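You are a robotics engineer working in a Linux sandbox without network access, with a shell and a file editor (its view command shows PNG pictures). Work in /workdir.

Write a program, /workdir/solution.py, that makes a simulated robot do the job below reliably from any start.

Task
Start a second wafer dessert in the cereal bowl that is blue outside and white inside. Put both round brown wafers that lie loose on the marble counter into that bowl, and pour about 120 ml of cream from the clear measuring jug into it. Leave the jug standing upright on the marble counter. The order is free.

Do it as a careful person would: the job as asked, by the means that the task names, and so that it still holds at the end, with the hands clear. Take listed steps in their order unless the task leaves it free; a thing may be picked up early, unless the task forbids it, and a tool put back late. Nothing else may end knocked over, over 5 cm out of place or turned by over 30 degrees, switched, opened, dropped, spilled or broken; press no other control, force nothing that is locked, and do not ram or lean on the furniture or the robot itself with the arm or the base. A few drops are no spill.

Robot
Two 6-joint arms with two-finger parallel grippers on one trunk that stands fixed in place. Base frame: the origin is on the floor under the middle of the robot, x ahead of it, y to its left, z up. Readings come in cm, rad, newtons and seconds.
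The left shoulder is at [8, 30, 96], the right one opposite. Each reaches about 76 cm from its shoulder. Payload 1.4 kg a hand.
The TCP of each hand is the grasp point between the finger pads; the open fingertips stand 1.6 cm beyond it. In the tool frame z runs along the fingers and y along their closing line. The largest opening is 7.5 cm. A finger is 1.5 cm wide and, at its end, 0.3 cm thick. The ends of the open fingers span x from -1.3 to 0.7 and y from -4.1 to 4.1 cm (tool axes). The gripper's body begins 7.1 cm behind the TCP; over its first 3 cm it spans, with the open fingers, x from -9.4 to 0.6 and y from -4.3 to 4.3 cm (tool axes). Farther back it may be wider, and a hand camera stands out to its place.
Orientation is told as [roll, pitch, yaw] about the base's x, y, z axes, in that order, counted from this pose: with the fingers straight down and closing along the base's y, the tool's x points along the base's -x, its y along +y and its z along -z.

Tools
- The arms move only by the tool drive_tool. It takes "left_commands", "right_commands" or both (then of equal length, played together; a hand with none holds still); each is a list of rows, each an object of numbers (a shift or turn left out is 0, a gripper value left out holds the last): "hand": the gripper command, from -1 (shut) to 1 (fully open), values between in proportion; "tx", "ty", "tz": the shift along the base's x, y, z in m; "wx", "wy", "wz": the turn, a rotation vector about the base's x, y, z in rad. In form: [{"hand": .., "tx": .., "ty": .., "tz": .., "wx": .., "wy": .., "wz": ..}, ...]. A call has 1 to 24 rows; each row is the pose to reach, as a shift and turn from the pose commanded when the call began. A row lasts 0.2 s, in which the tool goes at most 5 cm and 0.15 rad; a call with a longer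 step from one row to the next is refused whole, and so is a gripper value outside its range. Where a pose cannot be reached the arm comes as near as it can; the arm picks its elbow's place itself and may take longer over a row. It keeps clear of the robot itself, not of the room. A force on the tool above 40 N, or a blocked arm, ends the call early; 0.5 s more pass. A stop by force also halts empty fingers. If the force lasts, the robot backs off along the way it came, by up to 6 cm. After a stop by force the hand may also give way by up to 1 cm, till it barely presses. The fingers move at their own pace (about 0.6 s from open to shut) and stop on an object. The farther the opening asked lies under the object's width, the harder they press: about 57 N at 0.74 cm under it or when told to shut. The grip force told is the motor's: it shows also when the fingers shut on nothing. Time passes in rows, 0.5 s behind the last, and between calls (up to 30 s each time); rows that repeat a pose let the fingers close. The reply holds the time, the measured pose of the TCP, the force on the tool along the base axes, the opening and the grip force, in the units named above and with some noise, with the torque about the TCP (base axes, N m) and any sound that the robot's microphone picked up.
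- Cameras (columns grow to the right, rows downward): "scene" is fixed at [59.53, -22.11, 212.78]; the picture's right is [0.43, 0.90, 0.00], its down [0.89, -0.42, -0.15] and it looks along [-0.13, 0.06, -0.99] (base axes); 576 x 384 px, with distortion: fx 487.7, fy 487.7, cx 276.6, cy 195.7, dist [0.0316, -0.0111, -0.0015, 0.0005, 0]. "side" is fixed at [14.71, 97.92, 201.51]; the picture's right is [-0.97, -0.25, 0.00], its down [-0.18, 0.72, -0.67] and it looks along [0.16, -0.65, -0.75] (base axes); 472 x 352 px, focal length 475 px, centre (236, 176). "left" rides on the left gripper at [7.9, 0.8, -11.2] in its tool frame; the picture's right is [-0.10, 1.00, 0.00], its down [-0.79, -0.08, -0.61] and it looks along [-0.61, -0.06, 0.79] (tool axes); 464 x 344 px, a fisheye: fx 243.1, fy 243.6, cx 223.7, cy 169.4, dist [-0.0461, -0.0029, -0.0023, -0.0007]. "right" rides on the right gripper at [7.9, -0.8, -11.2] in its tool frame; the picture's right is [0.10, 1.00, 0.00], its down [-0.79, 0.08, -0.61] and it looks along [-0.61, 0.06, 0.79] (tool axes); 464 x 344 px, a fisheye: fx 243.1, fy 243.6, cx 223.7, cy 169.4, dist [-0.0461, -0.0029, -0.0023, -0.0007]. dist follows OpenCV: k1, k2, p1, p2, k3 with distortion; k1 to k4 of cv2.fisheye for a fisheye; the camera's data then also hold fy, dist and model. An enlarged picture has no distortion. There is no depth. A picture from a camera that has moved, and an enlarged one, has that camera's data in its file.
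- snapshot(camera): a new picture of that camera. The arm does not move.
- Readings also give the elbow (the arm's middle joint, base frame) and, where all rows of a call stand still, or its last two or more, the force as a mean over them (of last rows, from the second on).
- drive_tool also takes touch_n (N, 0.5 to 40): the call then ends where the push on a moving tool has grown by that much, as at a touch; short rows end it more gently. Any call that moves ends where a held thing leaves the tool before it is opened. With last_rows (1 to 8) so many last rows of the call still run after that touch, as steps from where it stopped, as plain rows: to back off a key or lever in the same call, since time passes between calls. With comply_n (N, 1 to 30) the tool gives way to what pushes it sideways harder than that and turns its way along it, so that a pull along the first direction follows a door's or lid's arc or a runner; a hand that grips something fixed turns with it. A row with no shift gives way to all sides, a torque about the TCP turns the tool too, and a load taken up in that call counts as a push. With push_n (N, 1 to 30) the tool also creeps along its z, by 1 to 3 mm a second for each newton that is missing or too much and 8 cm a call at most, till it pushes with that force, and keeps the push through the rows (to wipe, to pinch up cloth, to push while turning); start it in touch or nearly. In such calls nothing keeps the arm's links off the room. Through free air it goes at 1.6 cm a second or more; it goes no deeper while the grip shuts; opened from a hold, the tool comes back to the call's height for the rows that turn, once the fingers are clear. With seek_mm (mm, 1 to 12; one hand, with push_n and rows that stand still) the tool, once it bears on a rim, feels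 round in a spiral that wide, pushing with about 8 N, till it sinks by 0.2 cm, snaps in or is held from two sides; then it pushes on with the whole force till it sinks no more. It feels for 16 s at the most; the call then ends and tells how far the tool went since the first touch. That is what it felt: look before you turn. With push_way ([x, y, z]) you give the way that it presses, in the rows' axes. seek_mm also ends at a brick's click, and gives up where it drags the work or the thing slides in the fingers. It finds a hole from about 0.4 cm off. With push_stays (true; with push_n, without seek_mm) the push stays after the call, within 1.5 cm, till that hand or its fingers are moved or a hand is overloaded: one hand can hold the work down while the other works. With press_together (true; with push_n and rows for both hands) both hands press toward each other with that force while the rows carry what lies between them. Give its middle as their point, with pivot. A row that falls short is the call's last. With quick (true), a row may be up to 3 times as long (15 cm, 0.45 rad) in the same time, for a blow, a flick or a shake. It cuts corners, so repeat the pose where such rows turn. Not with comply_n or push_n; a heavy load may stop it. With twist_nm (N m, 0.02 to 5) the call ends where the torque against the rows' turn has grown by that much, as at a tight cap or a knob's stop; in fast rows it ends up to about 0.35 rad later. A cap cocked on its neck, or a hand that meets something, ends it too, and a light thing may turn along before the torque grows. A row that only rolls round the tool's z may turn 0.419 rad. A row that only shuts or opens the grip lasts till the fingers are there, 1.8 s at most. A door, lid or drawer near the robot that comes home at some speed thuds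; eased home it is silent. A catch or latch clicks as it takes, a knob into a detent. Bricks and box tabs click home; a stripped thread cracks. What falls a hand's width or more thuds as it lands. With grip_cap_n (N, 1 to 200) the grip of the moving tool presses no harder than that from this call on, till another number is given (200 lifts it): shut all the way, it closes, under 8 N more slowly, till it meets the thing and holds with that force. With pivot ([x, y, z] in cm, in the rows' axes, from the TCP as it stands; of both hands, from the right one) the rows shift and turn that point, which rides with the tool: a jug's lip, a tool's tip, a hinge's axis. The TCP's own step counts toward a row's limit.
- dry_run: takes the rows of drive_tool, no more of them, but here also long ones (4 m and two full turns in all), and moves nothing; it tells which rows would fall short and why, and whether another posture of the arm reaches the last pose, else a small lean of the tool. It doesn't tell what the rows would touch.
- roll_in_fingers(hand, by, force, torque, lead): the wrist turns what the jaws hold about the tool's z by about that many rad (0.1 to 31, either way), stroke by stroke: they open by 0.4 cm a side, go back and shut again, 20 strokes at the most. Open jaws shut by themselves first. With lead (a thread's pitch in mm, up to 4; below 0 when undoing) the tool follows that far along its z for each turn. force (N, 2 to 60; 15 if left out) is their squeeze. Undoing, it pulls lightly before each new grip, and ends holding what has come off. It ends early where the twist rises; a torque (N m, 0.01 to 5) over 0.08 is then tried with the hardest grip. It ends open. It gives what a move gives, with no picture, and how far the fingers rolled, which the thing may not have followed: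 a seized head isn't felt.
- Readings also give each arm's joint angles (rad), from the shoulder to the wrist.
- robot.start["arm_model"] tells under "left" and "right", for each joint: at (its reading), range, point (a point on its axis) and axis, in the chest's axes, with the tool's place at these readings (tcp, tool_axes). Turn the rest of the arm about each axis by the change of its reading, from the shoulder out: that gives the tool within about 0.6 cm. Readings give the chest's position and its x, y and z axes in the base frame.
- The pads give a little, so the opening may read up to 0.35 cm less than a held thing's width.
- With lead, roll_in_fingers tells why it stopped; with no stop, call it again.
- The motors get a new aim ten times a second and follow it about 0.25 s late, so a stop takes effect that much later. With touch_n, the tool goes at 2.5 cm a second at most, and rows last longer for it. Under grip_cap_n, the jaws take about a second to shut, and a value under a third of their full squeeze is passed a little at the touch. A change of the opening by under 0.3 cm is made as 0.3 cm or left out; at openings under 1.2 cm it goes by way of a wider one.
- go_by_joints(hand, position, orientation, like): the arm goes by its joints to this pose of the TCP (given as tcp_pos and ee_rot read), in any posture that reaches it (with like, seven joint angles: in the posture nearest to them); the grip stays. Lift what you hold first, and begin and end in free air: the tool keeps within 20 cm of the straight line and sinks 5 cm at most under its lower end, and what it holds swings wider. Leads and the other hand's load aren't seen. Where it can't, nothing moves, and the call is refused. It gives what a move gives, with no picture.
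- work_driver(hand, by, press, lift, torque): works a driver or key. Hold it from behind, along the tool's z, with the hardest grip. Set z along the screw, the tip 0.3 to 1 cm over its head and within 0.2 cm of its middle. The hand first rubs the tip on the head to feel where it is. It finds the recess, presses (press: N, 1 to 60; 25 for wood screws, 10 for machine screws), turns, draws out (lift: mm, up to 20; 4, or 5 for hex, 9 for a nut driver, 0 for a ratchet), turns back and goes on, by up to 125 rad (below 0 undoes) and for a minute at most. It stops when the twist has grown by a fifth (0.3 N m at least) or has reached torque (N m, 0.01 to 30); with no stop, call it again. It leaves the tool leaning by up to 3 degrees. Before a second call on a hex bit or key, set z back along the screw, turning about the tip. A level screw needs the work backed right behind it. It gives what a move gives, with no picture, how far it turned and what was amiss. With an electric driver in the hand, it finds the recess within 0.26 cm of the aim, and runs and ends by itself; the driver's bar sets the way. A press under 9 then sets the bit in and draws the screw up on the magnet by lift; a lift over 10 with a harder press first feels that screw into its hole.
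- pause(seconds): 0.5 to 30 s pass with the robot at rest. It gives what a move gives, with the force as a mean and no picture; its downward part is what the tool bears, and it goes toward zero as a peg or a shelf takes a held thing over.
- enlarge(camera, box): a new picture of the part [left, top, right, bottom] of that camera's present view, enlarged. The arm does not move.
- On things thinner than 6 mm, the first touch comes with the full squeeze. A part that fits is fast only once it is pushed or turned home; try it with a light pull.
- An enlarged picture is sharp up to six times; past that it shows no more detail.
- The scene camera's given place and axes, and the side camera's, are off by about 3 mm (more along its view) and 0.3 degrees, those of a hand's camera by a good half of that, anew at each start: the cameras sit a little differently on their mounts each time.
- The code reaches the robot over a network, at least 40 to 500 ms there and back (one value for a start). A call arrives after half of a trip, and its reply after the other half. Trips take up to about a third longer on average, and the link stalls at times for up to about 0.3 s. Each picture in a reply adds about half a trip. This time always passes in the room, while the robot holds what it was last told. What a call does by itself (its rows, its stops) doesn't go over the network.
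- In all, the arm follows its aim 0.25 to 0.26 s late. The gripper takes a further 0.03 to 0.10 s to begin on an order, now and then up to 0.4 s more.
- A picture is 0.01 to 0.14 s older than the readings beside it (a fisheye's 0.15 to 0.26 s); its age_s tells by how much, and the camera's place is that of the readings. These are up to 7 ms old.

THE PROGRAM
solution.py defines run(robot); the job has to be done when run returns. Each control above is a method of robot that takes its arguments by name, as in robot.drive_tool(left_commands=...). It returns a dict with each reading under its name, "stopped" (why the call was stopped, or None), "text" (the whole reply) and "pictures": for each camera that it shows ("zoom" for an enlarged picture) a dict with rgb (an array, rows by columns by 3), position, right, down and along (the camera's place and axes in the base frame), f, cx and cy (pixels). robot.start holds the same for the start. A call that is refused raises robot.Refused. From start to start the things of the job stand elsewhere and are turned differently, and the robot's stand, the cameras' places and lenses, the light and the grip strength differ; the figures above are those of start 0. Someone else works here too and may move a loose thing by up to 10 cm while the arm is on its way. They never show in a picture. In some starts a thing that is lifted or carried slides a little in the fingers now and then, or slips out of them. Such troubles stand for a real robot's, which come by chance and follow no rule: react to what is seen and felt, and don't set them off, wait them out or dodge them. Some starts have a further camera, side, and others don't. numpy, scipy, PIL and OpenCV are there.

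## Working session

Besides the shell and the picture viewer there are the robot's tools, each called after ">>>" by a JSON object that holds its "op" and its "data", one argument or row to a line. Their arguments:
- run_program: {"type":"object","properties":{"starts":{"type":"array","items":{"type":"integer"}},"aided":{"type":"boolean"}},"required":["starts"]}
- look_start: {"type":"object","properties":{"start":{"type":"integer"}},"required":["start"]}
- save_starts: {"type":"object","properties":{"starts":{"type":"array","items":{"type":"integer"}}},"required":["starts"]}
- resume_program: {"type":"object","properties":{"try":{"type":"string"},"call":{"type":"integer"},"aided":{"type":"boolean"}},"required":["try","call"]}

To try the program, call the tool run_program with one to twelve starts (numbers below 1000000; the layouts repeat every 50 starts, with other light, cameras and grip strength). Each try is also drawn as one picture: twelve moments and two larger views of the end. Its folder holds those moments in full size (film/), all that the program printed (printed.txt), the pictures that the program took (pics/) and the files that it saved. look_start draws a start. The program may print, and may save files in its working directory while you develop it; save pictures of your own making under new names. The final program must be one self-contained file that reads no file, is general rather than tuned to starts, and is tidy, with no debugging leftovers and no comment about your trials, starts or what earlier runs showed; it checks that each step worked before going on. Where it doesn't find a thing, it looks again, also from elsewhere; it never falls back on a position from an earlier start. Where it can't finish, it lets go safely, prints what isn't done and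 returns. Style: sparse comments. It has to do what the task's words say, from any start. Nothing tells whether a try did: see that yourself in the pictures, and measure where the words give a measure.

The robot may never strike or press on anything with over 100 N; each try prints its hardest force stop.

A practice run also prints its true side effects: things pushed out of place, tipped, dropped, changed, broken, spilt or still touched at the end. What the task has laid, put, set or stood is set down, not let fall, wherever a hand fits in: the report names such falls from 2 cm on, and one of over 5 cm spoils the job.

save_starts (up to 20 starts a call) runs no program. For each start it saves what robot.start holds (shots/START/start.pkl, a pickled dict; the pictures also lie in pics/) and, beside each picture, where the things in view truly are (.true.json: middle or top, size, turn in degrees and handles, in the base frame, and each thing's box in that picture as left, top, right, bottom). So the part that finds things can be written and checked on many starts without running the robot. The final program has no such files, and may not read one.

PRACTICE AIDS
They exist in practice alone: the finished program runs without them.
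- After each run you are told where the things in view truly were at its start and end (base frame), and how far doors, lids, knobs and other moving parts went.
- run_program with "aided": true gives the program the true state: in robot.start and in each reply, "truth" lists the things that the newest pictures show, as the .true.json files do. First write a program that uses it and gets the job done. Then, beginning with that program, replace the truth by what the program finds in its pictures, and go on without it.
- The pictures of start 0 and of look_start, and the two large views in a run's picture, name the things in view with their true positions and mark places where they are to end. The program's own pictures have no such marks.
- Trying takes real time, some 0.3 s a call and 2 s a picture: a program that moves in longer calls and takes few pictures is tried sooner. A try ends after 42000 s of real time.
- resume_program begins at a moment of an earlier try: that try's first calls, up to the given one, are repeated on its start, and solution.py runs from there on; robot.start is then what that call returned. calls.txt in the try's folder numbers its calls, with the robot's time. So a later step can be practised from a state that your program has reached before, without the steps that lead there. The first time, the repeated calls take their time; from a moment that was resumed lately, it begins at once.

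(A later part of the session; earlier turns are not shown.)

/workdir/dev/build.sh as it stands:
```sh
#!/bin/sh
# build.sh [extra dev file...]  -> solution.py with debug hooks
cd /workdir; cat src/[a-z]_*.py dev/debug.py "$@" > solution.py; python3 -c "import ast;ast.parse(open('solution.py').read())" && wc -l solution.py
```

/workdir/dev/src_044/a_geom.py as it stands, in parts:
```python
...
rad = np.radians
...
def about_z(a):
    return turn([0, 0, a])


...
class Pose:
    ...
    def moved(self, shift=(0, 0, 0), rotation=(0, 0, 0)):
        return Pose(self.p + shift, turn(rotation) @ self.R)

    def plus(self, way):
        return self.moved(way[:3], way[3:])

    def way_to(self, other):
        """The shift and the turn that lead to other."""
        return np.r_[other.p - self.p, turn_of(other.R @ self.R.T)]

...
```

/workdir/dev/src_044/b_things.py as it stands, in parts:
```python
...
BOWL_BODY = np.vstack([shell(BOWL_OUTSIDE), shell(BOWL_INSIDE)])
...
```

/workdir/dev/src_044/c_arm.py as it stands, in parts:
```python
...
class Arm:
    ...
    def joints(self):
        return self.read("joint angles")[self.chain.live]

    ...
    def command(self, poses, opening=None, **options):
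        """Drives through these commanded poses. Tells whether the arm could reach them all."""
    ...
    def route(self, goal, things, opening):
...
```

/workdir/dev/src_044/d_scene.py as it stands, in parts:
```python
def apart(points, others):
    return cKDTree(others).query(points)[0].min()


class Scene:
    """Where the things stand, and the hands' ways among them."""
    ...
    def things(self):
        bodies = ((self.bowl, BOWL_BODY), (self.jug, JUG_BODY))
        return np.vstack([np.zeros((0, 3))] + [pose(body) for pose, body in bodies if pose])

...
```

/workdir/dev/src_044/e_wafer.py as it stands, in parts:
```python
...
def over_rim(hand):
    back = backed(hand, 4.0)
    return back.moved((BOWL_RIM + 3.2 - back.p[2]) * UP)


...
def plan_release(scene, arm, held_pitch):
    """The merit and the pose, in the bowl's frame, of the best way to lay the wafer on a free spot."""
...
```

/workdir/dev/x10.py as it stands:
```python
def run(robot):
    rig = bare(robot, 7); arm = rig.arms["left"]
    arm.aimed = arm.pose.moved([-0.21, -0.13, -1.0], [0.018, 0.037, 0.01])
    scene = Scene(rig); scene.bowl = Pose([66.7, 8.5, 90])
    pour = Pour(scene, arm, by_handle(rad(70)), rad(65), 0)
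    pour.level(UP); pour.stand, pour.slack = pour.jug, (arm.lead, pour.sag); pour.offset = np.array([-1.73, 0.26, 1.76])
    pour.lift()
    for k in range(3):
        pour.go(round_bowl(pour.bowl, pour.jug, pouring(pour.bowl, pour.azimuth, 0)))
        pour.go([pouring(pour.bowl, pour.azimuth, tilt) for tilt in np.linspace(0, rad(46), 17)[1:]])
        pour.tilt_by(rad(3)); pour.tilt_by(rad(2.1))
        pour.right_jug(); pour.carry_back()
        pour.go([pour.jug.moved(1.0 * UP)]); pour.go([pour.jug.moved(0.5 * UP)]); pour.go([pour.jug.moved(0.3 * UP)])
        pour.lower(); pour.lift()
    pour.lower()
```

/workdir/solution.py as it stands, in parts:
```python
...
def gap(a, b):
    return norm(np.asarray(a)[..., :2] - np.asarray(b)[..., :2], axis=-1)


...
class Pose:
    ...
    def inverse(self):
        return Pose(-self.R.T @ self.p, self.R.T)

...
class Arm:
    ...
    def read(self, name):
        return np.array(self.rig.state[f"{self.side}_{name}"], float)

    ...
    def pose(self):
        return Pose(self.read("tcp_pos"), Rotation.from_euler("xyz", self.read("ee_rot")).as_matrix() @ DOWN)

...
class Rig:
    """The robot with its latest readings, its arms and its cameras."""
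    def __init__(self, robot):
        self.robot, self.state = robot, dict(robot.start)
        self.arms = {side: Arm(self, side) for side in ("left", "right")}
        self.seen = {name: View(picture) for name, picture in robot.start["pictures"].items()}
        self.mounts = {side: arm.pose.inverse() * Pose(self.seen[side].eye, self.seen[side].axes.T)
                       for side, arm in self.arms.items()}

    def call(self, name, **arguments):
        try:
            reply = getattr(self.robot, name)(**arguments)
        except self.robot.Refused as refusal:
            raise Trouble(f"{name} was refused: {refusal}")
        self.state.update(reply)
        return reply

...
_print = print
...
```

```bash
cd /workdir; grep -v "locate\|calm\|TRUE jug\|state\| grip \| J \| B \| P \| tilt [0-9.]* [0-9.]* lip\| go " runs/044_start239/log.txt | cut -c1-170 | head -100
```

```text
#1 t2       TRUE wafer [56.80 24.90 90.40] yaw -20.00 tilt 0
#1 t2       TRUE wafer [49.70 -7.90 90.40] yaw 173.00 tilt 0
#1 t2       TRUE bowl [64.60 0.20 93.40] yaw 114.00 tilt 0
#7 t8 survey [[57.  24.5 90. ] [50.  -8.5 90. ]] 0.00
#7 t8 plan [[4.99 left -50.00 35.00]]
#9 t15 sight wafer_outline [56.22 24.6  88.82] [-0.78  0.1  -1.18] [-1.14  5.7  -0.  ] [1. 1.]
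#13 t19 sight wafer_outline [56.66 24.67 89.14] [0.44 0.07 0.31] [-0.56 -0.45  0.  ] [1. 1.]
#17 t24 sight wafer_outline [56.81 24.66 89.08] [ 0.15 -0.01 -0.05] [-0.26 -0.33  0.  ] [1. 1.]
#17 t24 miss 0.22 0.00 0.00 [-0.16 -0.3  -1.9  -0.    0.03 -0.01]
#19 t28 sight wafer_outline [56.81 24.68 89.09] [0.   0.02 0.01] [-0.14 -0.11  0.  ] [1. 1.]
#19 t28 miss 0.00 0.13 0.01 [-0.05 -0.24 -1.9   0.    0.02 -0.  ]
#20 t30 shut 2.76 4.8
#21 t33       TRUE wafer [55.10 25.20 92.50] yaw -21.00 tilt 5
#22 t36       TRUE wafer [62.40 0.10 100.50] yaw 0.00 tilt 22
#23 t36 sight bowl_from_aside [65.09  0.94 88.56] [ 0.33  1.31 -1.44] [ 2.88  4.01 -0.  ] [0.93 0.97 0.95]
#24 t38 TEXT 3  left hand out of reach, approached as far as the arm can: row 3 (row 3: the arm is stretched; short by 0.8 cm and 0.035 rad)
#24 t38       TRUE wafer [64.30 -0.80 103.30] yaw 0.00 tilt 23
#25 t39 TEXT 2  left hand out of reach, approached as far as the arm can: row 1 (row 1: the arm is stretched; short by 0.7 cm and 0.0 rad)
#26 t40 TEXT 1  left hand out of reach, approached as far as the arm can: row 1 (row 1: the arm is stretched; short by 0.5 cm and 0.035 rad)
#26 t40       TRUE wafer [63.40 -0.20 99.60] yaw 0.00 tilt 19
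#27 t40       TRUE wafer [63.30 -0.20 99.20] yaw 0.00 tilt 19
#27 t40 sight bowl_from_aside [64.74  1.45 87.67] [-0.35  0.5  -0.89] [ 0.59  1.31 -0.  ] [0.97 1.   0.95]
#28 t42 TEXT 8  left hand out of reach, approached as far as the arm can: row 4 (row 4: the arm is stretched; short by 0.9 cm and 0.017 rad)
#28 t42       TRUE wafer [62.70 0.40 97.70] yaw 0.00 tilt 20
#28 t42       TRUE wafer [49.70 -7.90 90.40] yaw 173.00 tilt 0
#29 t43 TEXT 5  left hand out of reach, approached as far as the arm can: row 2 (row 2: the arm is stretched; short by 0.7 cm and 0.0 rad)
#29 t43       TRUE wafer [62.80 0.70 96.00] yaw 0.00 tilt 18
#30 t47       TRUE wafer [51.80 26.90 90.60] yaw -20.00 tilt 8
#31 t50       TRUE wafer [56.10 25.30 90.50] yaw -20.00 tilt 3
#33 t53       TRUE wafer [56.20 25.20 90.40] yaw -20.00 tilt 0
#34 t54 PRINT A step failed: the left hand doesn't get to its place.
#38 t58 survey [[50.  -8.5 90. ] [56.5 24.5 90. ]] 0.00
#38 t58 plan [[5.15 left -50.00 35.00]]
#41 t66 sight wafer_outline [55.62 24.94 88.78] [-0.88  0.44 -1.22] [-1.11  5.95 -0.  ] [1. 1.]
#44 t69 sight wafer_outline [56.   24.98 89.14] [0.38 0.04 0.36] [-0.66 -0.56  0.  ] [1. 1.]
#47 t73 sight wafer_outline [56.15 24.97 89.11] [ 0.15 -0.   -0.02] [-0.15 -0.44  0.  ] [1. 1.]
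#47 t73 miss 0.26 0.05 -0.01 [ 0.35 -0.5  -1.57  0.01  0.03 -0.01]
#49 t76 sight wafer_outline [56.16 25.01 89.11] [ 0.02  0.03 -0.01] [-0.21 -0.13  0.  ] [1. 1.]
#49 t76 miss -0.03 0.07 0.01 [ 0.36 -0.46 -1.54  0.01  0.03 -0.01]
#50 t79 shut 2.76 6.3
#51 t81       TRUE wafer [54.60 25.60 92.90] yaw -21.00 tilt 5
#52 t85       TRUE wafer [62.70 -0.20 101.50] yaw 0.00 tilt 23
#52 t85       TRUE wafer [49.70 -7.90 90.40] yaw 173.00 tilt 0
#53 t85 sight bowl_from_aside [64.58  1.07 88.19] [-0.02  1.49 -1.81] [ 3.12  4.5  -0.  ] [0.97 1.   0.97]
#54 t86 TEXT 3  left hand out of reach, approached as far as the arm can: row 3 (row 3: the arm is stretched; short by 0.5 cm and 0.017 rad)
#54 t86       TRUE wafer [64.30 -0.90 101.90] yaw 0.00 tilt 22
#55 t88 TEXT 2  left hand out of reach, approached as far as the arm can: row 2 (row 2: the arm is stretched; short by 0.6 cm and 0.0 rad)
#55 t88       TRUE wafer [64.50 -0.60 103.70] yaw 1.00 tilt 24
#56 t89 TEXT 4  left hand out of reach, approached as far as the arm can: row 3 (row 3: the arm is stretched; short by 0.7 cm and 0.017 rad)
#56 t89       TRUE wafer [63.50 0.10 97.60] yaw 0.00 tilt 15
#57 t89       TRUE wafer [63.50 0.10 97.30] yaw 0.00 tilt 15
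#57 t89 sight bowl_from_aside [64.82  1.74 89.54] [0.23 0.66 1.36] [ 1.01  1.18 -0.  ] [0.57 0.17 0.37]
#58 t93       TRUE wafer [53.80 29.00 98.20] yaw -20.00 tilt 4
#61 t99       TRUE wafer [62.60 -0.40 101.90] yaw 0.00 tilt 23
#61 t99       TRUE wafer [49.70 -7.90 90.40] yaw 173.00 tilt 0
#62 t99 sight bowl_from_aside [64.54  1.22 88.2 ] [-0.06  1.63 -1.8 ] [ 3.17  4.4  -0.  ] [0.97 1.   1.  ]
#63 t101       TRUE wafer [64.50 -0.60 102.60] yaw 1.00 tilt 23
#64 t102 TEXT 1  left hand out of reach, approached as far as the arm can: row 1 (row 1: the arm is stretched; short by 1.0 cm and 0.0 rad)
#64 t102       TRUE wafer [64.40 -0.60 103.80] yaw 1.00 tilt 25
#65 t104 TEXT 3 stopped left hand out of reach, approached as far as the arm can: row 3 (row 3: the arm is stretched; short by 1.1 cm and 0.017 rad) | stops so far: 1 | s
#65 t104       TRUE wafer [64.80 -0.40 107.70] yaw 2.00 tilt 29
#66 t107       TRUE wafer [52.60 27.00 90.50] yaw -20.00 tilt 4
#67 t109       TRUE wafer [55.90 25.60 90.50] yaw -20.00 tilt 2
#68 t111       TRUE wafer [55.90 25.60 90.40] yaw -20.00 tilt 0
#68 t111       TRUE wafer [49.70 -7.90 90.40] yaw 173.00 tilt 0
#69 t112 PRINT A step failed: the move stopped in row 3 (left hand): the arm was blocked.
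#73 t117 survey [[56. 25. 90.] [50.  -8.5 90. ]] 0.00
#73 t117 plan [[5.62 left -30.00 35.00]]
#76 t126 sight wafer_outline [55.1  25.8  88.55] [-0.9   0.8  -1.45] [0.4  6.01 0.  ] [1. 1.]
#78 t128 sight wafer_outline [55.51 25.76 88.94] [ 0.4  -0.03  0.39] [-0.56 -0.75  0.  ] [1. 1.]
#81 t133 sight wafer_outline [55.67 25.63 88.89] [ 0.16 -0.14 -0.05] [-0.09 -0.36  0.  ] [1. 1.]
#81 t133 miss 0.20 -0.32 0.10 [ 0.72 -0.37  1.76 -0.03 -0.03  0.  ]
#83 t137 sight wafer_outline [55.67 25.52 88.92] [ 0.   -0.1   0.03] [-0.01 -0.2   0.  ] [1. 1.]
#83 t137 miss 0.10 -0.19 0.13 [ 0.7  -0.47  1.76 -0.03 -0.03  0.  ]
#84 t140 shut 2.64 8.4
#85 t142       TRUE wafer [54.50 25.70 93.30] yaw -17.00 tilt 3
#86 t145       TRUE wafer [62.90 -0.50 102.20] yaw -17.00 tilt 25
#87 t145 sight bowl_from_aside [64.62  1.09 88.27] [ 0.02  1.51 -1.73] [ 3.08  4.35 -0.  ] [1. 1. 1.]
#88 t147 TEXT 4  left hand out of reach, approached as far as the arm can: row 4 (row 4: the arm is stretched; short by 0.6 cm and 0.017 rad) | stops so far: 1
#88 t147       TRUE wafer [64.80 -1.20 103.30] yaw -17.00 tilt 25
#89 t148 TEXT 7  left hand out of reach, approached as far as the arm can: row 3 (row 3: the arm is stretched; short by 0.5 cm and 0.0 rad) | stops so far: 1
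#89 t148       TRUE wafer [64.60 -0.50 102.90] yaw -17.00 tilt 23
#90 t150 TEXT 5  left hand out of reach, approached as far as the arm can: row 4 (row 4: the arm is stretched; short by 0.8 cm and 0.017 rad) | stops so far: 1
#90 t150       TRUE wafer [64.50 -0.40 101.10] yaw -17.00 tilt 21
#91 t154       TRUE wafer [52.10 26.10 91.80] yaw -17.00 tilt 5
#91 t154       TRUE wafer [49.70 -7.90 90.40] yaw 173.00 tilt 0
#92 t157       TRUE wafer [56.40 25.70 91.70] yaw -17.00 tilt 2
#93 t158       TRUE wafer [55.80 25.40 90.50] yaw -17.00 tilt 0
#95 t161 PRINT A step failed: the left hand doesn't get to its place.
#99 t166 survey [[56. 25. 90.] [50.  -8.5 90. ]] 0.00
#99 t166 plan [[6.51 left -40.00 35.00] [6.67 right -20.00 35.00]]
#101 t175 sight wafer_outline [49.98 -7.03 90.51] [-0.02  1.47  0.51] [ 3.95 -4.33  0.  ] [1. 1.]
#104 t178 sight wafer_outline [49.86 -7.36 90.73] [-0.12 -0.34  0.22] [-0.19 -0.74 -0.  ] [1. 1.]
#108 t183 sight wafer_outline [49.83 -7.45 90.64] [-0.03 -0.08 -0.09] [-0.26 -0.11 -0.  ] [1. 1.]
#108 t183 miss 0.07 -0.20 0.07 [-0.05 -0.24 -0.76 -0.01  0.01  0.01]
#109 t186 shut 2.58 7.9
#110 t188       TRUE wafer [48.40 -8.10 93.60] yaw 173.00 tilt 2
#111 t191       TRUE wafer [64.20 -0.70 99.70] yaw -138.00 tilt 15
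#112 t191 sight bowl_from_aside [64.2   0.84 91.33] [-0.4   1.25  1.33] [ 3.58 -0.86 -0.  ] [0.93 1.   0.93]
#113 t193       TRUE wafer [63.90 -0.30 96.60] yaw -137.00 tilt 14
```

```bash
cd /workdir; grep -v "locate\|calm\|TRUE jug\|state\| grip \| J \| B \| P \| tilt [0-9.]* [0-9.]* lip\| go " runs/044_start239/log.txt | cut -c1-170 | sed -n 101,175p | grep -v "wafer_outline\|miss"; grep "TRUE bowl" runs/044_start239/log.txt; for s in 223 224 226 227 230 231 232 235 236 237 238 239; do echo $s $(grep "POURED" runs/044_start$s/log.txt | tail -1 | cut -d' ' -f4-) $(grep -c "out of reach" runs/044_start$s/log.txt) $(grep -c "blocked" runs/044_start$s/log.txt); done
```

```text
#114 t194       TRUE wafer [63.90 -0.20 99.30] yaw -138.00 tilt 17
#115 t194 sight bowl_from_aside [64.03  0.73 91.4 ] [-0.18 -0.11  0.07] [-0.04  0.24  0.  ] [0.93 0.97 0.93]
#116 t196       TRUE wafer [66.70 1.20 96.50] yaw -138.00 tilt 18
#117 t197       TRUE wafer [66.70 1.20 95.00] yaw -139.00 tilt 16
#118 t199       TRUE wafer [55.80 25.40 90.40] yaw -17.00 tilt 0
#118 t199       TRUE wafer [66.60 1.20 92.10] yaw -139.00 tilt 15
#119 t200       TRUE wafer [66.70 1.30 91.70] yaw -138.00 tilt 15
#119 t200 low [ 0.09 -0.05 -1.08] 2.58 [2.47 1.42 2.15] 57.36
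#120 t201       TRUE wafer [66.20 1.10 91.20] yaw -136.00 tilt 0
#126 t210 survey [[56. 25. 90.]] 1.04
#126 t210 plan [[4.66 left -50.00 35.00]]
#139 t235       TRUE wafer [56.10 25.60 90.40] yaw -17.00 tilt 1
#139 t235 shut 2.70 6.8
#140 t237       TRUE wafer [54.20 26.00 92.80] yaw -17.00 tilt 5
#141 t240       TRUE wafer [62.90 0.50 103.00] yaw -10.00 tilt 28
#142 t240 sight bowl_from_aside [64.4   1.   87.99] [-0.2   1.42 -2.01] [2.64 4.51 0.  ] [0.97 1.   0.82]
#143 t242       TRUE wafer [63.10 0.50 98.60] yaw -10.00 tilt 22
#145 t243 sight bowl_from_aside [65.01  1.05 88.28] [0.61 0.05 0.28] [-0.07 -0.11 -0.  ] [0.83 0.93 0.91]
#146 t245       TRUE wafer [66.90 -1.00 98.60] yaw -10.00 tilt 27
#147 t248       TRUE wafer [65.60 -0.90 94.00] yaw -10.00 tilt 23
#147 t248       TRUE wafer [66.20 1.10 91.20] yaw -136.00 tilt 0
#148 t249 TEXT 18  left hand out of reach, approached as far as the arm can: row 2 (row 2: the arm is stretched; short by 1.2 cm and 0.0 rad) | stops so far: 1
#148 t249       TRUE wafer [64.80 -0.60 97.20] yaw -10.00 tilt 25
#149 t254       TRUE wafer [48.80 26.80 90.70] yaw -17.00 tilt 12
#150 t257       TRUE wafer [56.50 25.30 90.40] yaw -18.00 tilt 1
#154 t262       TRUE wafer [56.10 25.20 90.40] yaw -8.00 tilt 0
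#154 t262 PRINT A step failed: the left hand doesn't get to its place.
#158 t267 survey [[56.5 25.  90. ]] 1.04
#158 t267 plan [[4.66 left -50.00 35.00]]
#169 t289 shut 2.70 7.6
#170 t291       TRUE wafer [54.60 25.60 93.30] yaw -8.00 tilt 4
#171 t294       TRUE wafer [62.70 0.50 102.20] yaw 0.00 tilt 27
#171 t294       TRUE wafer [66.20 1.10 91.20] yaw -136.00 tilt 0
#172 t294 sight bowl_from_aside [64.47  1.   87.95] [-0.13  1.42 -2.05] [ 2.59  4.42 -0.  ] [0.97 0.97 1.  ]
#173 t296       TRUE wafer [63.30 0.30 99.40] yaw -1.00 tilt 22
#174 t296 sight bowl_from_aside [64.52  1.27 87.65] [ 0.05  0.27 -0.3 ] [0.38 0.82 0.  ] [0.87 0.93 0.98]
#175 t299       TRUE wafer [66.20 -0.80 96.40] yaw 0.00 tilt 24
#176 t301       TRUE wafer [64.70 -0.60 95.60] yaw 0.00 tilt 24
#177 t303       TRUE wafer [64.50 -0.50 92.30] yaw 0.00 tilt 22
#177 t303       TRUE wafer [66.30 1.10 91.60] yaw -131.00 tilt 6
#177 t303       TRUE bowl [64.20 0.40 93.70] yaw 110.00 tilt 6
#178 t305       TRUE wafer [64.90 -1.10 91.80] yaw -2.00 tilt 12
#178 t305       TRUE wafer [66.20 1.30 91.50] yaw -127.00 tilt 3
#178 t305       TRUE bowl [64.20 0.40 93.60] yaw 112.00 tilt 3
#178 t305 low [ 0.24 -0.48 -0.28] 2.70 [ 2.02 -2.02  2.15] 54.21
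#179 t307       TRUE wafer [64.80 -0.60 91.20] yaw 5.00 tilt 0
#179 t307       TRUE wafer [65.60 2.20 91.20] yaw -116.00 tilt 0
#179 t307       TRUE bowl [63.80 1.00 93.40] yaw 121.00 tilt 0
#180 t309       TRUE wafer [60.00 1.60 91.20] yaw 2.00 tilt 0
#180 t309       TRUE wafer [60.40 4.90 91.20] yaw -119.00 tilt 0
#180 t309       TRUE bowl [59.10 3.30 93.40] yaw 118.00 tilt 0
#181 t314       TRUE wafer [59.40 9.20 91.20] yaw 14.00 tilt 0
#181 t314       TRUE wafer [58.70 12.70 91.20] yaw -110.00 tilt 0
#181 t314       TRUE bowl [58.20 10.80 93.40] yaw 130.00 tilt 0
#185 t315 survey [] 2.12
#188 t315 survey [] 2.12
#188 t315 pour plans [[3.27 left 50.00 -155.67 8.00] [4.30 left 50.00 -145.67 8.00] [3.24 left 50.00 -155.67 4.00] [4.72 right 105.00 -55.67 0.00] [5.63 right 90.00 -45.6
#188 t315 strokes [[-inf left [ 5.02  2.9  14.02] 15.00 -35.67] [10.83 right [ 4.1  -4.1  14.02] 60.00 -45.67] [-inf left [ 5.02  2.9  14.02] 15.00 -10.89] [-0.31 right [
#190 t325 sight jug_top [ 61.52 -20.76  91.56] [0.07 1.38 1.56] [ 2.53 -1.32  0.  ] [0.95 0.91]
#192 t328 sight jug_top [ 61.69 -20.66  91.33] [ 0.17  0.1  -0.24] [-0.07 -0.32  0.  ] [0.85 0.84]
#198 t336 rim 0.54 23.9
#199 t338 stroke [-0.23  0.82  0.03] [0.69 0.3  2.01] 0.57 [ 0.2  -0.9   0.83 -0.02 -0.03 -0.03]
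#206 t347 survey [] 2.13
#206 t347 pour plans [[4.16 left 50.00 -155.23 8.00] [4.65 left 50.00 -155.23 4.00] [3.45 left 50.00 -145.23 4.00] [5.72 right 105.00 -45.23 0.00] [7.27 right 90.00 -45.2
#208 t353 sight jug_from_aside [ 60.64 -20.61  91.18] [-0.7   0.42  1.18] [-0.59 -0.2  -0.96] [1.   1.   1.   0.97 0.5  0.9 ]
#1 t2       TRUE bowl [64.60 0.20 93.40] yaw 114.00 tilt 0
#177 t303       TRUE bowl [64.20 0.40 93.70] yaw 110.00 tilt 6
#178 t305       TRUE bowl [64.20 0.40 93.60] yaw 112.00 tilt 3
#179 t307       TRUE bowl [63.80 1.00 93.40] yaw 121.00 tilt 0
#180 t309       TRUE bowl [59.10 3.30 93.40] yaw 118.00 tilt 0
#181 t314       TRUE bowl [58.20 10.80 93.40] yaw 130.00 tilt 0
223 165.06 0.25 POURED 134.19 0 0
224 289.31 0.27 POURED 123.23 0 0
226 168.75 0.30 POURED 125.46 0 0
227 283.20 0.24 POURED 117.51 0 0
230 230.84 0.28 POURED 117.56 0 0
231 248.52 0.29 POURED 117.99 0 0
232 225.02 0.31 POURED 125.50 0 0
235 240.15 0.26 POURED 128.29 0 0
236 190.90 0.26 POURED 133.91 0 0
237 237.53 0.25 POURED 128.35 0 0
238 251.20 0.23 POURED 107.28 0 0
239 272.64 0.26 POURED 125.77 14 2
```

View /workdir/runs/044_start239/film.png

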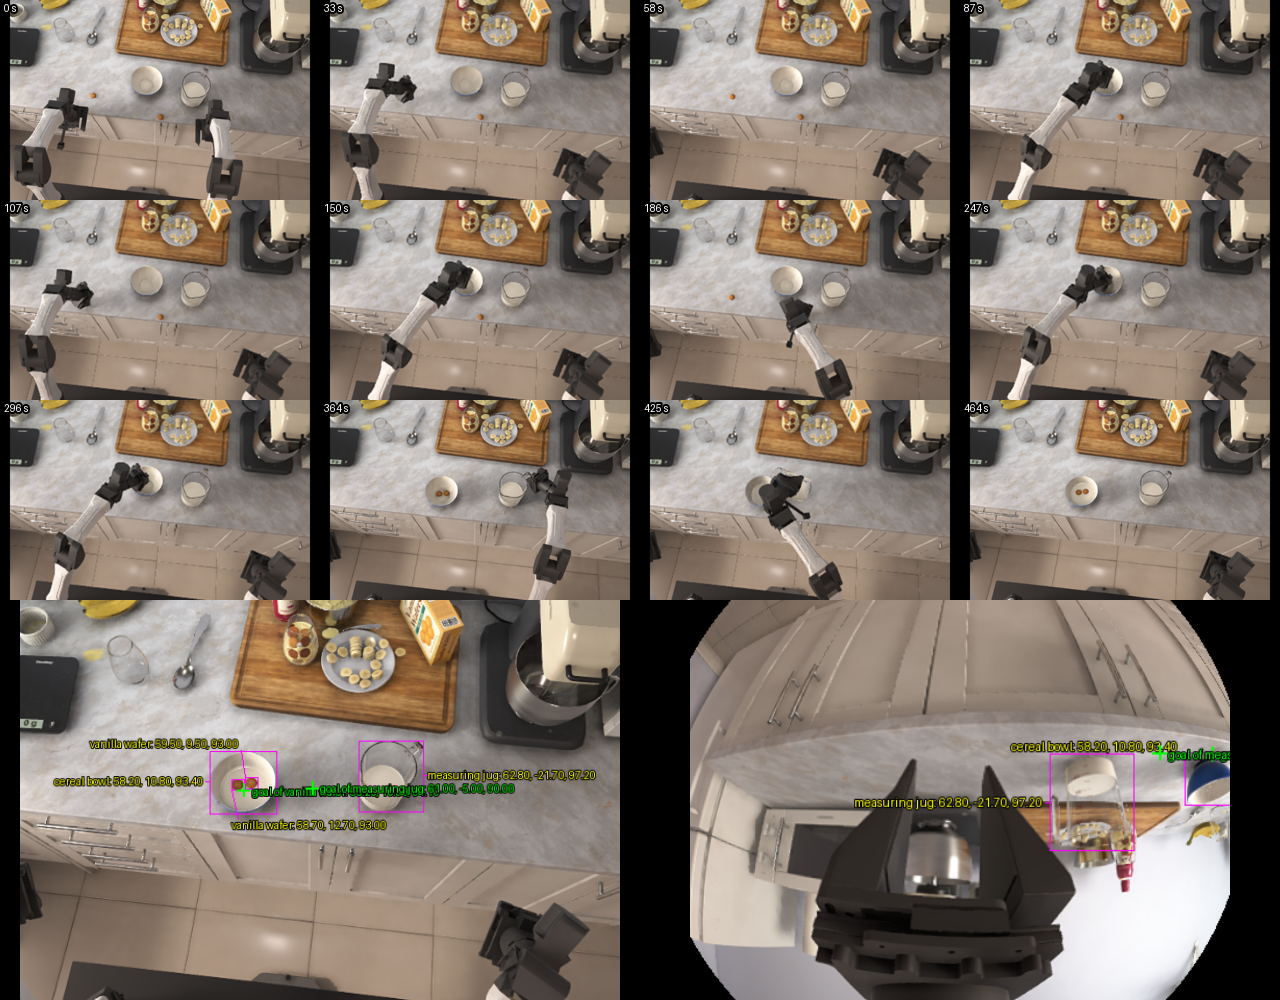

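```bash
cd /workdir; cat > dev/x16.py <<'E'

def run(robot):
    rig = Rig(robot)
    arm = min(rig.arms.values(), key=lambda a: a.width)
    def show(r):
        w = [t for t in r.get("truth", []) if t["name"] == "vanilla wafer" and gap(np.array(t["centre"]), arm.pose.p) < 8]
        _print("t %.1f" % r["clock"], "w", arm.width, "F", arm.read("finger_force"), arm.pose.p, [(t["centre"], t.get("tilt")) for t in w], r.get("stopped"))
    show(robot.start)
    for i in range(24):
        show(rig.call("pause", seconds=0.5 if i < 16 else 3))
        if arm.width < 1: break
E
cat > /tmp/patch.py <<'E'
s=open('/workdir/solution.py').read()
s=s.replace('''        self.mounts = {side: arm.pose.inverse() * Pose(self.seen[side].eye, self.seen[side].axes.T)
                       for side, arm in self.arms.items()}''','''        self.mounts = {side: arm.pose.inverse() * Pose(self.seen[side].eye, self.seen[side].axes.T)
                       for side, arm in self.arms.items() if side in self.seen}''').replace('robot.start["pictures"].items()','robot.start.get("pictures", {}).items()')
open('/workdir/solution.py','w').write(s)
E
sh dev/build.sh dev/x16.py; python3 /tmp/patch.py; sed -n 22,25p runs/044_start236/calls.txt
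```

```text
1665 solution.py
22 32.8 s drive_tool
23 35.1 s drive_tool
24 37.5 s drive_tool
25 39.2 s drive_tool
```

>>> {"op": "resume_program", "data": {
  "try": "runs/044_start236",
  "call": 23,
  "aided": true
}}

```text
start 236: the program ran to its end; ended at 82 s after 24 calls; force stops 0; side effects: box wafer is still touched; picture: runs/045_start236/film.png
truly, at the start (base frame, cm): vanilla wafer middle [52.5, 19.3, 90.4], turned -74.0 degrees; cereal bowl middle [48.0, 1.2, 93.4], turned 110.0 degrees; vanilla wafer middle [43.5, -11.7, 90.4], turned -100.0 degrees; measuring jug middle [54.7, -31.7, 97.2], turned 179.0 degrees; counter front top [51.0, -10.0, 90.0], turned -90.0 degrees; top utensil unit drawer middle [62.3, 48.0, 78.0], slid to 0.0 (shut 0.0, open 47.5); kitchen scale tare button middle [59.8, 54.9, 91.9], slid to -0.0 (shut 0.0, open 0.2); right dish cupboard door middle [42.4, -36.9, 51.1], turned to 0.0 degrees (shut 0.0, open 108.0); second utensil unit drawer middle [62.3, 48.0, 63.6], slid to 0.0 (shut 0.0, open 47.5)
truly, at the end (base frame, cm): vanilla wafer middle [52.5, 19.3, 90.4], turned -74.0 degrees; cereal bowl middle [48.0, 1.2, 93.4], turned 110.0 degrees; vanilla wafer middle [41.8, -12.0, 93.9], turned -100.0 degrees; measuring jug middle [54.7, -31.7, 97.2], turned 179.0 degrees; counter front top [51.0, -10.0, 90.0], turned -90.0 degrees; banana slice middle [78.5, -19.8, 93.7], turned 74.0 degrees; banana slice middle [79.7, -16.9, 93.4], turned -38.0 degrees; kitchen scale tare button middle [59.8, 54.9, 91.9], slid to -0.0 (shut 0.0, open 0.2); banana slice middle [81.7, -14.8, 93.1], turned -120.0 degrees; banana slice middle [81.6, -19.6, 93.1], turned 46.0 degrees; banana slice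 middle [81.6, -22.6, 93.9], turned -150.0 degrees; banana slice middle [85.1, -10.9, 93.6], turned 159.0 degrees; embossed plate middle [85.2, -17.4, 92.9], turned -78.0 degrees; banana slice middle [84.7, -22.1, 93.2], turned 129.0 degrees
truly, parts that move: top utensil unit drawer slides from 0 (shut) to 475 (open) mm: 0 at the start, 0 to 0 on the way, 0 at the end; kitchen scale tare button slides from 0 (shut) to 2 (open) mm: -0 at the start, -0 to -0 on the way, -0 at the end; right dish cupboard door turns from 0 (shut) to 108 (open) degrees: 0 at the start, 0 to 0 on the way, 0 at the end; second utensil unit drawer slides from 0 (shut) to 475 (open) mm: 0 at the start, 0 to 0 on the way, 0 at the end; left dish cupboard door turns from 0 (shut) to 108 (open) degrees: 0 at the start, 0 to 0 on the way, 0 at the end
t 35.1 w 2.75 F 3.3 [ 41.12 -11.67  95.09] [([41.7, -12.2, 93.5], 3)] None
t 36.2 w 2.75 F 3.4 [ 41.12 -11.66  95.08] [([41.7, -12.2, 93.5], 3)] None
t 37.3 w 2.75 F 3.6 [ 41.13 -11.66  95.09] [([41.7, -12.2, 93.5], 3)] None
t 38.4 w 2.75 F 3.5 [ 41.13 -11.65  95.11] [([41.7, -12.2, 93.5], 3)] None
t 39.5 w 2.75 F 3.2 [ 41.14 -11.65  95.12] [([41.7, -12.1, 93.6], 3)] None
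t 40.7 w 2.75 F 3.8 [ 41.14 -11.64  95.13] [([41.7, -12.1, 93.6], 3)] None
t 41.8 w 2.75 F 3.5 [ 41.14 -11.64  95.14] [([41.7, -12.1, 93.6], 3)] None
t 43.1 w 2.75 F 3.4 [ 41.15 -11.62  95.15] [([41.7, -12.1, 93.6], 3)] None
t 44.2 w 2.75 F 3.7 [ 41.15 -11.62  95.16] [([41.7, -12.1, 93.6], 3)] None
t 45.3 w 2.75 F 3.4 [ 41.15 -11.61  95.17] [([41.7, -12.1, 93.6], 3)] None
t 46.4 w 2.75 F 3.4 [ 41.16 -11.61  95.18] [([41.7, -12.1, 93.6], 3)] None
t 47.5 w 2.75 F 3.3 [ 41.16 -11.6   95.19] [([41.7, -12.1, 93.6], 3)] None
t 48.7 w 2.75 F 3.2 [ 41.16 -11.6   95.2 ] [([41.7, -12.1, 93.6], 3)] None
t 49.8 w 2.75 F 3.7 [ 41.16 -11.6   95.2 ] [([41.7, -12.1, 93.7], 3)] None
t 50.9 w 2.75 F 3.6 [ 41.16 -11.59  95.21] [([41.7, -12.1, 93.7], 3)] None
t 52.0 w 2.75 F 3.6 [ 41.16 -11.59  95.22] [([41.7, -12.1, 93.7], 3)] None
t 53.2 w 2.75 F 3.9 [ 41.16 -11.59  95.23] [([41.7, -12.1, 93.7], 3)] None
t 56.8 w 2.75 F 3.4 [ 41.19 -11.58  95.29] [([41.7, -12.1, 93.7], 3)] None
t 60.4 w 2.75 F 4.0 [ 41.2  -11.58  95.32] [([41.7, -12.1, 93.7], 3)] None
t 64.0 w 2.75 F 3.2 [ 41.21 -11.57  95.34] [([41.7, -12.0, 93.8], 3)] None
t 67.7 w 2.75 F 3.1 [ 41.22 -11.56  95.37] [([41.7, -12.0, 93.8], 3)] None
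t 71.3 w 2.75 F 3.0 [ 41.23 -11.55  95.39] [([41.8, -12.0, 93.8], 3)] None
t 74.9 w 2.75 F 3.5 [ 41.23 -11.55  95.41] [([41.8, -12.0, 93.8], 3)] None
t 78.6 w 2.75 F 3.4 [ 41.23 -11.54  95.42] [([41.8, -12.0, 93.9], 3)] None
t 82.2 w 2.75 F 3.7 [ 41.23 -11.53  95.44] [([41.8, -12.0, 93.9], 3)] None
```

```bash
cd /workdir; python3 - <<'E'
s=open('dev/x16.py').read()
s=s[:s.index("    for i in range(24)")]+'''    home = arm.aimed
    moves = [([0, 3.5, 0], [0, 0, 0]), ([3.5, 0, 0], [0, 0, 0]), ([0, 0, 0], [0, 0, 0.14]), ([0, 0, 0], [0, 0.14, 0]), ([0, 0, 3], [0, 0, 0])]
    for shift, rot in moves:
        try:
            arm.command([home.moved(shift, rot), home] * 3)
        except Trouble as t:
            _print(t)
        _print(shift, rot); show(rig.state)
        if arm.width < 1: break
'''
open('dev/x17.py','w').write(s)
E
sh dev/build.sh dev/x17.py; python3 /tmp/patch.py
```

```text
1671 solution.py
```

>>> {"op": "resume_program", "data": {
  "try": "runs/044_start236",
  "call": 23,
  "aided": true
}}

```text
start 236: the program ran to its end; ended at 44 s after 5 calls; force stops 0; side effects: box wafer is still touched; picture: runs/046_start236/film.png
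truly, at the start (base frame, cm): vanilla wafer middle [52.5, 19.3, 90.4], turned -74.0 degrees; cereal bowl middle [48.0, 1.2, 93.4], turned 110.0 degrees; vanilla wafer middle [43.5, -11.7, 90.4], turned -100.0 degrees; measuring jug middle [54.7, -31.7, 97.2], turned 179.0 degrees; counter front top [51.0, -10.0, 90.0], turned -90.0 degrees; top utensil unit drawer middle [62.3, 48.0, 78.0], slid to 0.0 (shut 0.0, open 47.5); kitchen scale tare button middle [59.8, 54.9, 91.9], slid to -0.0 (shut 0.0, open 0.2); right dish cupboard door middle [42.4, -36.9, 51.1], turned to 0.0 degrees (shut 0.0, open 108.0); second utensil unit drawer middle [62.3, 48.0, 63.6], slid to 0.0 (shut 0.0, open 47.5)
truly, at the end (base frame, cm): vanilla wafer middle [52.5, 19.3, 90.4], turned -74.0 degrees; cereal bowl middle [48.0, 1.2, 93.4], turned 110.0 degrees; vanilla wafer middle [41.8, -11.8, 94.4], turned -100.0 degrees; measuring jug middle [54.7, -31.7, 97.2], turned 179.0 degrees; counter front top [51.0, -10.0, 90.0], turned -90.0 degrees; banana slice middle [78.5, -19.8, 93.7], turned 74.0 degrees; banana slice middle [79.7, -16.9, 93.4], turned -38.0 degrees; kitchen scale tare button middle [59.8, 54.9, 91.9], slid to -0.0 (shut 0.0, open 0.2); banana slice middle [81.7, -14.8, 93.1], turned -120.0 degrees; banana slice middle [81.6, -19.6, 93.1], turned 46.0 degrees; banana slice middle [81.6, -22.6, 93.9], turned -150.0 degrees; banana slice middle [85.1, -10.9, 93.6], turned 159.0 degrees; embossed plate middle [85.2, -17.4, 92.9], turned -78.0 degrees; banana slice middle [84.7, -22.1, 93.2], turned 129.0 degrees
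truly, parts that move: top utensil unit drawer slides from 0 (shut) to 475 (open) mm: 0 at the start, 0 to 0 on the way, 0 at the end; kitchen scale tare button slides from 0 (shut) to 2 (open) mm: -0 at the start, -0 to -0 on the way, -0 at the end; right dish cupboard door turns from 0 (shut) to 108 (open) degrees: 0 at the start, 0 to 0 on the way, 0 at the end; second utensil unit drawer slides from 0 (shut) to 475 (open) mm: 0 at the start, 0 to 0 on the way, 0 at the end
t 35.1 w 2.75 F 3.3 [ 41.12 -11.67  95.09] [([41.7, -12.2, 93.5], 3)] None
[0, 3.5, 0] [0, 0, 0]
t 36.9 w 2.75 F 3.4 [ 41.18 -11.33  95.6 ] [([41.7, -11.6, 94.0], 3)] None
[3.5, 0, 0] [0, 0, 0]
t 38.7 w 2.75 F 3.7 [ 41.38 -11.45  95.62] [([41.9, -11.9, 94.0], 3)] None
[0, 0, 0] [0, 0, 0.14]
t 40.5 w 2.75 F 3.3 [ 41.1  -11.63  95.93] [([41.7, -12.1, 94.4], 2)] None
[0, 0, 0] [0, 0.14, 0]
t 42.5 w 2.75 F 3.8 [ 41.24 -11.6   95.55] [([41.8, -12.1, 94.0], 3)] None
[0, 0, 3] [0, 0, 0]
t 44.3 w 2.75 F 3.3 [ 41.29 -11.36  95.97] [([41.8, -11.8, 94.4], 2)] None
```

```bash
cd /workdir; python3 - <<'E'
s=open('dev/x16.py').read()
s=s[:s.index("    for i in range(24)")]+'''    scene = Scene(rig)
    scene.bowl = Pose([47.64, 1.07, 90]); scene.jug = Pose([56, -31.7, 90], about_z(np.pi))
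    rel = plan_release(scene, arm, rad(35))[1]
    goal = scene.bowl * over_rim(rel)
    poses = arm.route(goal, scene.things(), arm.width)
    true = Pose([48, 1.2, 90])(BOWL_BODY)
    off = arm.pose.inverse()(np.array([41.7, -12.2, 93.5]))
    _print("wafer in tool", off, len(poses))
    for p in poses: _print(p.p, p(off), "room %.1f" % (apart([p(off)], true)))
    lead = arm.chain.poses(arm.joints[None])[0].way_to(arm.aimed)
    _print("lead", lead)
    for i in range(0, len(poses), 2):
        try:
            arm.command([p.plus(lead) for p in poses[i:i + 2]])
        except Trouble as t:
            _print(t)
        show(rig.state)
        if arm.width < 1: break
'''
open('dev/x17.py','w').write(s)
E
sh dev/build.sh dev/x17.py; python3 /tmp/patch.py; grep -m2 "locate" runs/044_start236/log.txt
```

```text
1680 solution.py
#6 t7 locate scene fit_bowl [47.64  1.07 90.  ] 0.00 1.00
#7 t7 locate scene fit_jug [ 55.64 -31.63  90.  ] 178.30 0.92
```

>>> {"op": "resume_program", "data": {
  "try": "runs/044_start236",
  "call": 23,
  "aided": true
}}

```text
start 236: the program ran to its end; ended at 42 s after 5 calls; force stops 0; side effects: box wafer is still touched; picture: runs/047_start236/film.png
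truly, at the start (base frame, cm): vanilla wafer middle [52.5, 19.3, 90.4], turned -74.0 degrees; cereal bowl middle [48.0, 1.2, 93.4], turned 110.0 degrees; vanilla wafer middle [43.5, -11.7, 90.4], turned -100.0 degrees; measuring jug middle [54.7, -31.7, 97.2], turned 179.0 degrees; counter front top [51.0, -10.0, 90.0], turned -90.0 degrees; top utensil unit drawer middle [62.3, 48.0, 78.0], slid to 0.0 (shut 0.0, open 47.5); kitchen scale tare button middle [59.8, 54.9, 91.9], slid to -0.0 (shut 0.0, open 0.2); right dish cupboard door middle [42.4, -36.9, 51.1], turned to 0.0 degrees (shut 0.0, open 108.0); second utensil unit drawer middle [62.3, 48.0, 63.6], slid to 0.0 (shut 0.0, open 47.5)
truly, at the end (base frame, cm): vanilla wafer middle [52.5, 19.3, 90.4], turned -74.0 degrees; cereal bowl middle [48.0, 1.2, 93.4], turned 110.0 degrees; vanilla wafer middle [45.2, -0.7, 99.3], turned -61.0 degrees; measuring jug middle [54.7, -31.7, 97.2], turned 179.0 degrees; counter front top [51.0, -10.0, 90.0], turned -90.0 degrees; banana slice middle [79.7, -16.9, 93.4], turned -38.0 degrees; banana slice middle [78.5, -19.8, 93.7], turned 74.0 degrees; banana slice middle [81.7, -14.8, 93.1], turned -120.0 degrees; kitchen scale tare button middle [59.8, 54.9, 91.9], slid to -0.0 (shut 0.0, open 0.2); glass of banana pudding middle [86.5, -2.7, 98.0], turned -92.0 degrees; banana slice middle [81.6, -19.6, 93.1], turned 46.0 degrees; banana slice middle [85.1, -10.9, 93.6], turned 159.0 degrees; banana slice middle [81.6, -22.6, 93.9], turned -150.0 degrees; embossed plate middle [85.2, -17.4, 92.9], turned -78.0 degrees; banana slice middle [88.0, -10.4, 94.0], turned -10.0 degrees
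truly, parts that move: top utensil unit drawer slides from 0 (shut) to 475 (open) mm: 0 at the start, 0 to 0 on the way, 0 at the end; kitchen scale tare button slides from 0 (shut) to 2 (open) mm: -0 at the start, -0 to -0 on the way, -0 at the end; right dish cupboard door turns from 0 (shut) to 108 (open) degrees: 0 at the start, 0 to 0 on the way, 0 at the end; second utensil unit drawer slides from 0 (shut) to 475 (open) mm: 0 at the start, 0 to 0 on the way, 0 at the end
t 35.1 w 2.75 F 3.3 [ 41.12 -11.67  95.09] [([41.7, -12.2, 93.5], 3)] None
wafer in tool [ 0.36 -0.4   1.69] 10
[ 40.7  -11.47  97.29] [ 41.28 -12.    95.7 ] room 7.5
[ 40.15 -11.35  99.53] [ 40.73 -11.88  97.94] room 7.6
[ 39.45 -11.34 101.76] [ 40.03 -11.87 100.17] room 8.6
[ 40.33  -9.72 101.83] [ 40.9  -10.2  100.22] room 6.9
[ 41.18  -8.12 101.79] [ 41.74  -8.56 100.16] room 5.4
[ 41.98  -6.56 101.64] [ 42.54  -6.94 100.  ] room 4.0
[ 42.75  -5.02 101.38] [43.3  -5.35 99.73] room 3.1
[ 43.46  -3.52 101.02] [44.   -3.79 99.36] room 2.7
[ 44.11  -2.05 100.56] [44.65 -2.27 98.89] room 3.1
[ 44.69  -0.63 100.  ] [45.23 -0.78 98.32] room 4.0
lead [ 0.02  0.05  0.04 -0.   -0.    0.  ]
t 37.6 w 2.75 F 3.4 [ 40.19 -11.18  99.63] [([40.8, -11.6, 98.1], 3)] None
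t 38.7 w 2.75 F 3.3 [ 40.38  -9.56 102.79] [([40.9, -10.0, 101.2], 3)] None
t 39.7 w 2.75 F 3.3 [ 42.06  -6.52 102.63] [([42.5, -6.9, 101.0], 7)] None
t 40.7 w 2.75 F 3.3 [ 43.49  -3.5  102.08] [([43.9, -3.8, 100.4], 10)] None
t 41.8 w 2.75 F 3.8 [ 44.82  -0.5  101.05] [([45.1, -0.7, 99.3], 11)] None
```

```bash
cd /workdir; sh dev/build.sh
for f in runs/04[1-4]*/log.txt; do n=$(grep -c "TRUE bowl" $f); if [ $n -gt 1 ]; then echo "== $f"; grep "TRUE bowl\| low \| bar " $f | cut -c1-110 | head -9; fi; done 2>&1 | grep -v "^#1 " | head -70; cat dev/p3.py
```

```text
1654 solution.py
== runs/041_start63/log.txt
#26 t40 low [ 0.17 -0.17  0.03] 2.70 [-1.45  0.84  1.15] 28.81
#51 t85       TRUE bowl [50.60 -0.60 93.40] yaw 106.00 tilt 0
#73 t113 bar 0.99 51.2 offset [-0.16  0.04  1.07] sag [-1.53  0.29  0.  ]
== runs/044_start224/log.txt
#29 t46 low [ 0.29 -0.14 -0.01] 2.78 [ 2.32 -1.34  1.19] 46.54
#58 t95 low [ 0.25  0.09 -0.03] 2.57 [2.32 1.34 1.19] 47.82
#59 t97       TRUE bowl [57.30 0.50 93.40] yaw -69.00 tilt 0
#95 t150 bar 0.97 56.1 offset [0.42 0.03 0.84] sag [-1.72  1.09  0.  ]
#137 t206 bar 0.97 55.5 offset [0.23 0.03 0.91] sag [-1.5   1.13  0.  ]
== runs/044_start227/log.txt
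#28 t53 low [ 0.13  0.03 -0.02] 2.73 [ 2.32 -1.34  1.19] 40.14
#52 t101 low [ 0.42 -0.07  0.05] 2.66 [-0.66 -1.86  1.19] 42.39
#53 t103       TRUE bowl [56.90 0.70 93.60] yaw 112.00 tilt 3
#54 t105       TRUE bowl [56.60 0.60 93.40] yaw 111.00 tilt 0
#113 t214 bar 0.84 50.7 offset [-0.34 -0.72  0.23] sag [ 0.62 -0.15  0.  ]
== runs/044_start239/log.txt
#119 t200 low [ 0.09 -0.05 -1.08] 2.58 [2.47 1.42 2.15] 57.36
#177 t303       TRUE bowl [64.20 0.40 93.70] yaw 110.00 tilt 6
#178 t305       TRUE bowl [64.20 0.40 93.60] yaw 112.00 tilt 3
#178 t305 low [ 0.24 -0.48 -0.28] 2.70 [ 2.02 -2.02  2.15] 54.21
#179 t307       TRUE bowl [63.80 1.00 93.40] yaw 121.00 tilt 0
#180 t309       TRUE bowl [59.10 3.30 93.40] yaw 118.00 tilt 0
#181 t314       TRUE bowl [58.20 10.80 93.40] yaw 130.00 tilt 0
#218 t364 bar 0.96 58.2 offset [-0.86  0.32  0.92] sag [-0.74 -0.94  0.  ]
from p1 import *
for f in sorted(glob.glob('/workdir/src/[d-h]_*.py')): exec(compile(open(f).read(),f,'exec'))
def note(*a): pass
class R0:
    def __init__(s,n): s.start=pickle.load(open(f'/workdir/shots/{n}/start.pkl','rb'))
def plan(s,bowl,jug,ws):
    j=Scene(Rig(R0(s))); j.bowl,j.jug=bowl,jug; t0=time.time(); o=f'{s} y{np.degrees(j.jug.yaw):.0f}: '
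    try:
        for w in ws:
            m=WaferMove(j,w); h=m.release; sp=h(FINGERTIP); j.brown=np.vstack([j.brown]+[sp+ring(r,0,AROUND[::3]) for r in (.3,.6,.9,1.1,1.3)])
            o+=f'{m.arm.side[0]} az{np.degrees(m.azimuth):.0f} p{np.degrees(m.pitch):.0f}->{np.degrees(np.arccos(-h.R[2,2])):.0f} {sp[0]:.0f},{sp[1]:.0f} h{sp[2]-.75:.1f}; '
        for _ in range(5):
            arm,hand,az,st=plan_pour(j)
            if max(st.off(j.jug))<.01: o+=f'POUR {arm.side[0]} p{np.degrees(np.arccos(-hand.R[2,2])):.0f} b{np.degrees(az):.0f}'; break
            a,h,js=plan_swivel(j,st); o+=f'[{a.side[0]} p{np.degrees(np.arccos(-h.R[2,2])):.0f} {np.degrees(js[-1].yaw):.0f}/{np.degrees(st.yaw):.0f} dy{js[-1].p[1]-j.jug.p[1]:.0f}] '; j.jug=js[-1]
    except Trouble as e: o+='!!! '+str(e)
    print(o,f'{time.time()-t0:.0f}s',flush=True)
if __name__=='__main__':
  for s in map(int,sys.argv[1:]) if sys.argv[1:] else range(40): plan(s,*layout(s))
```

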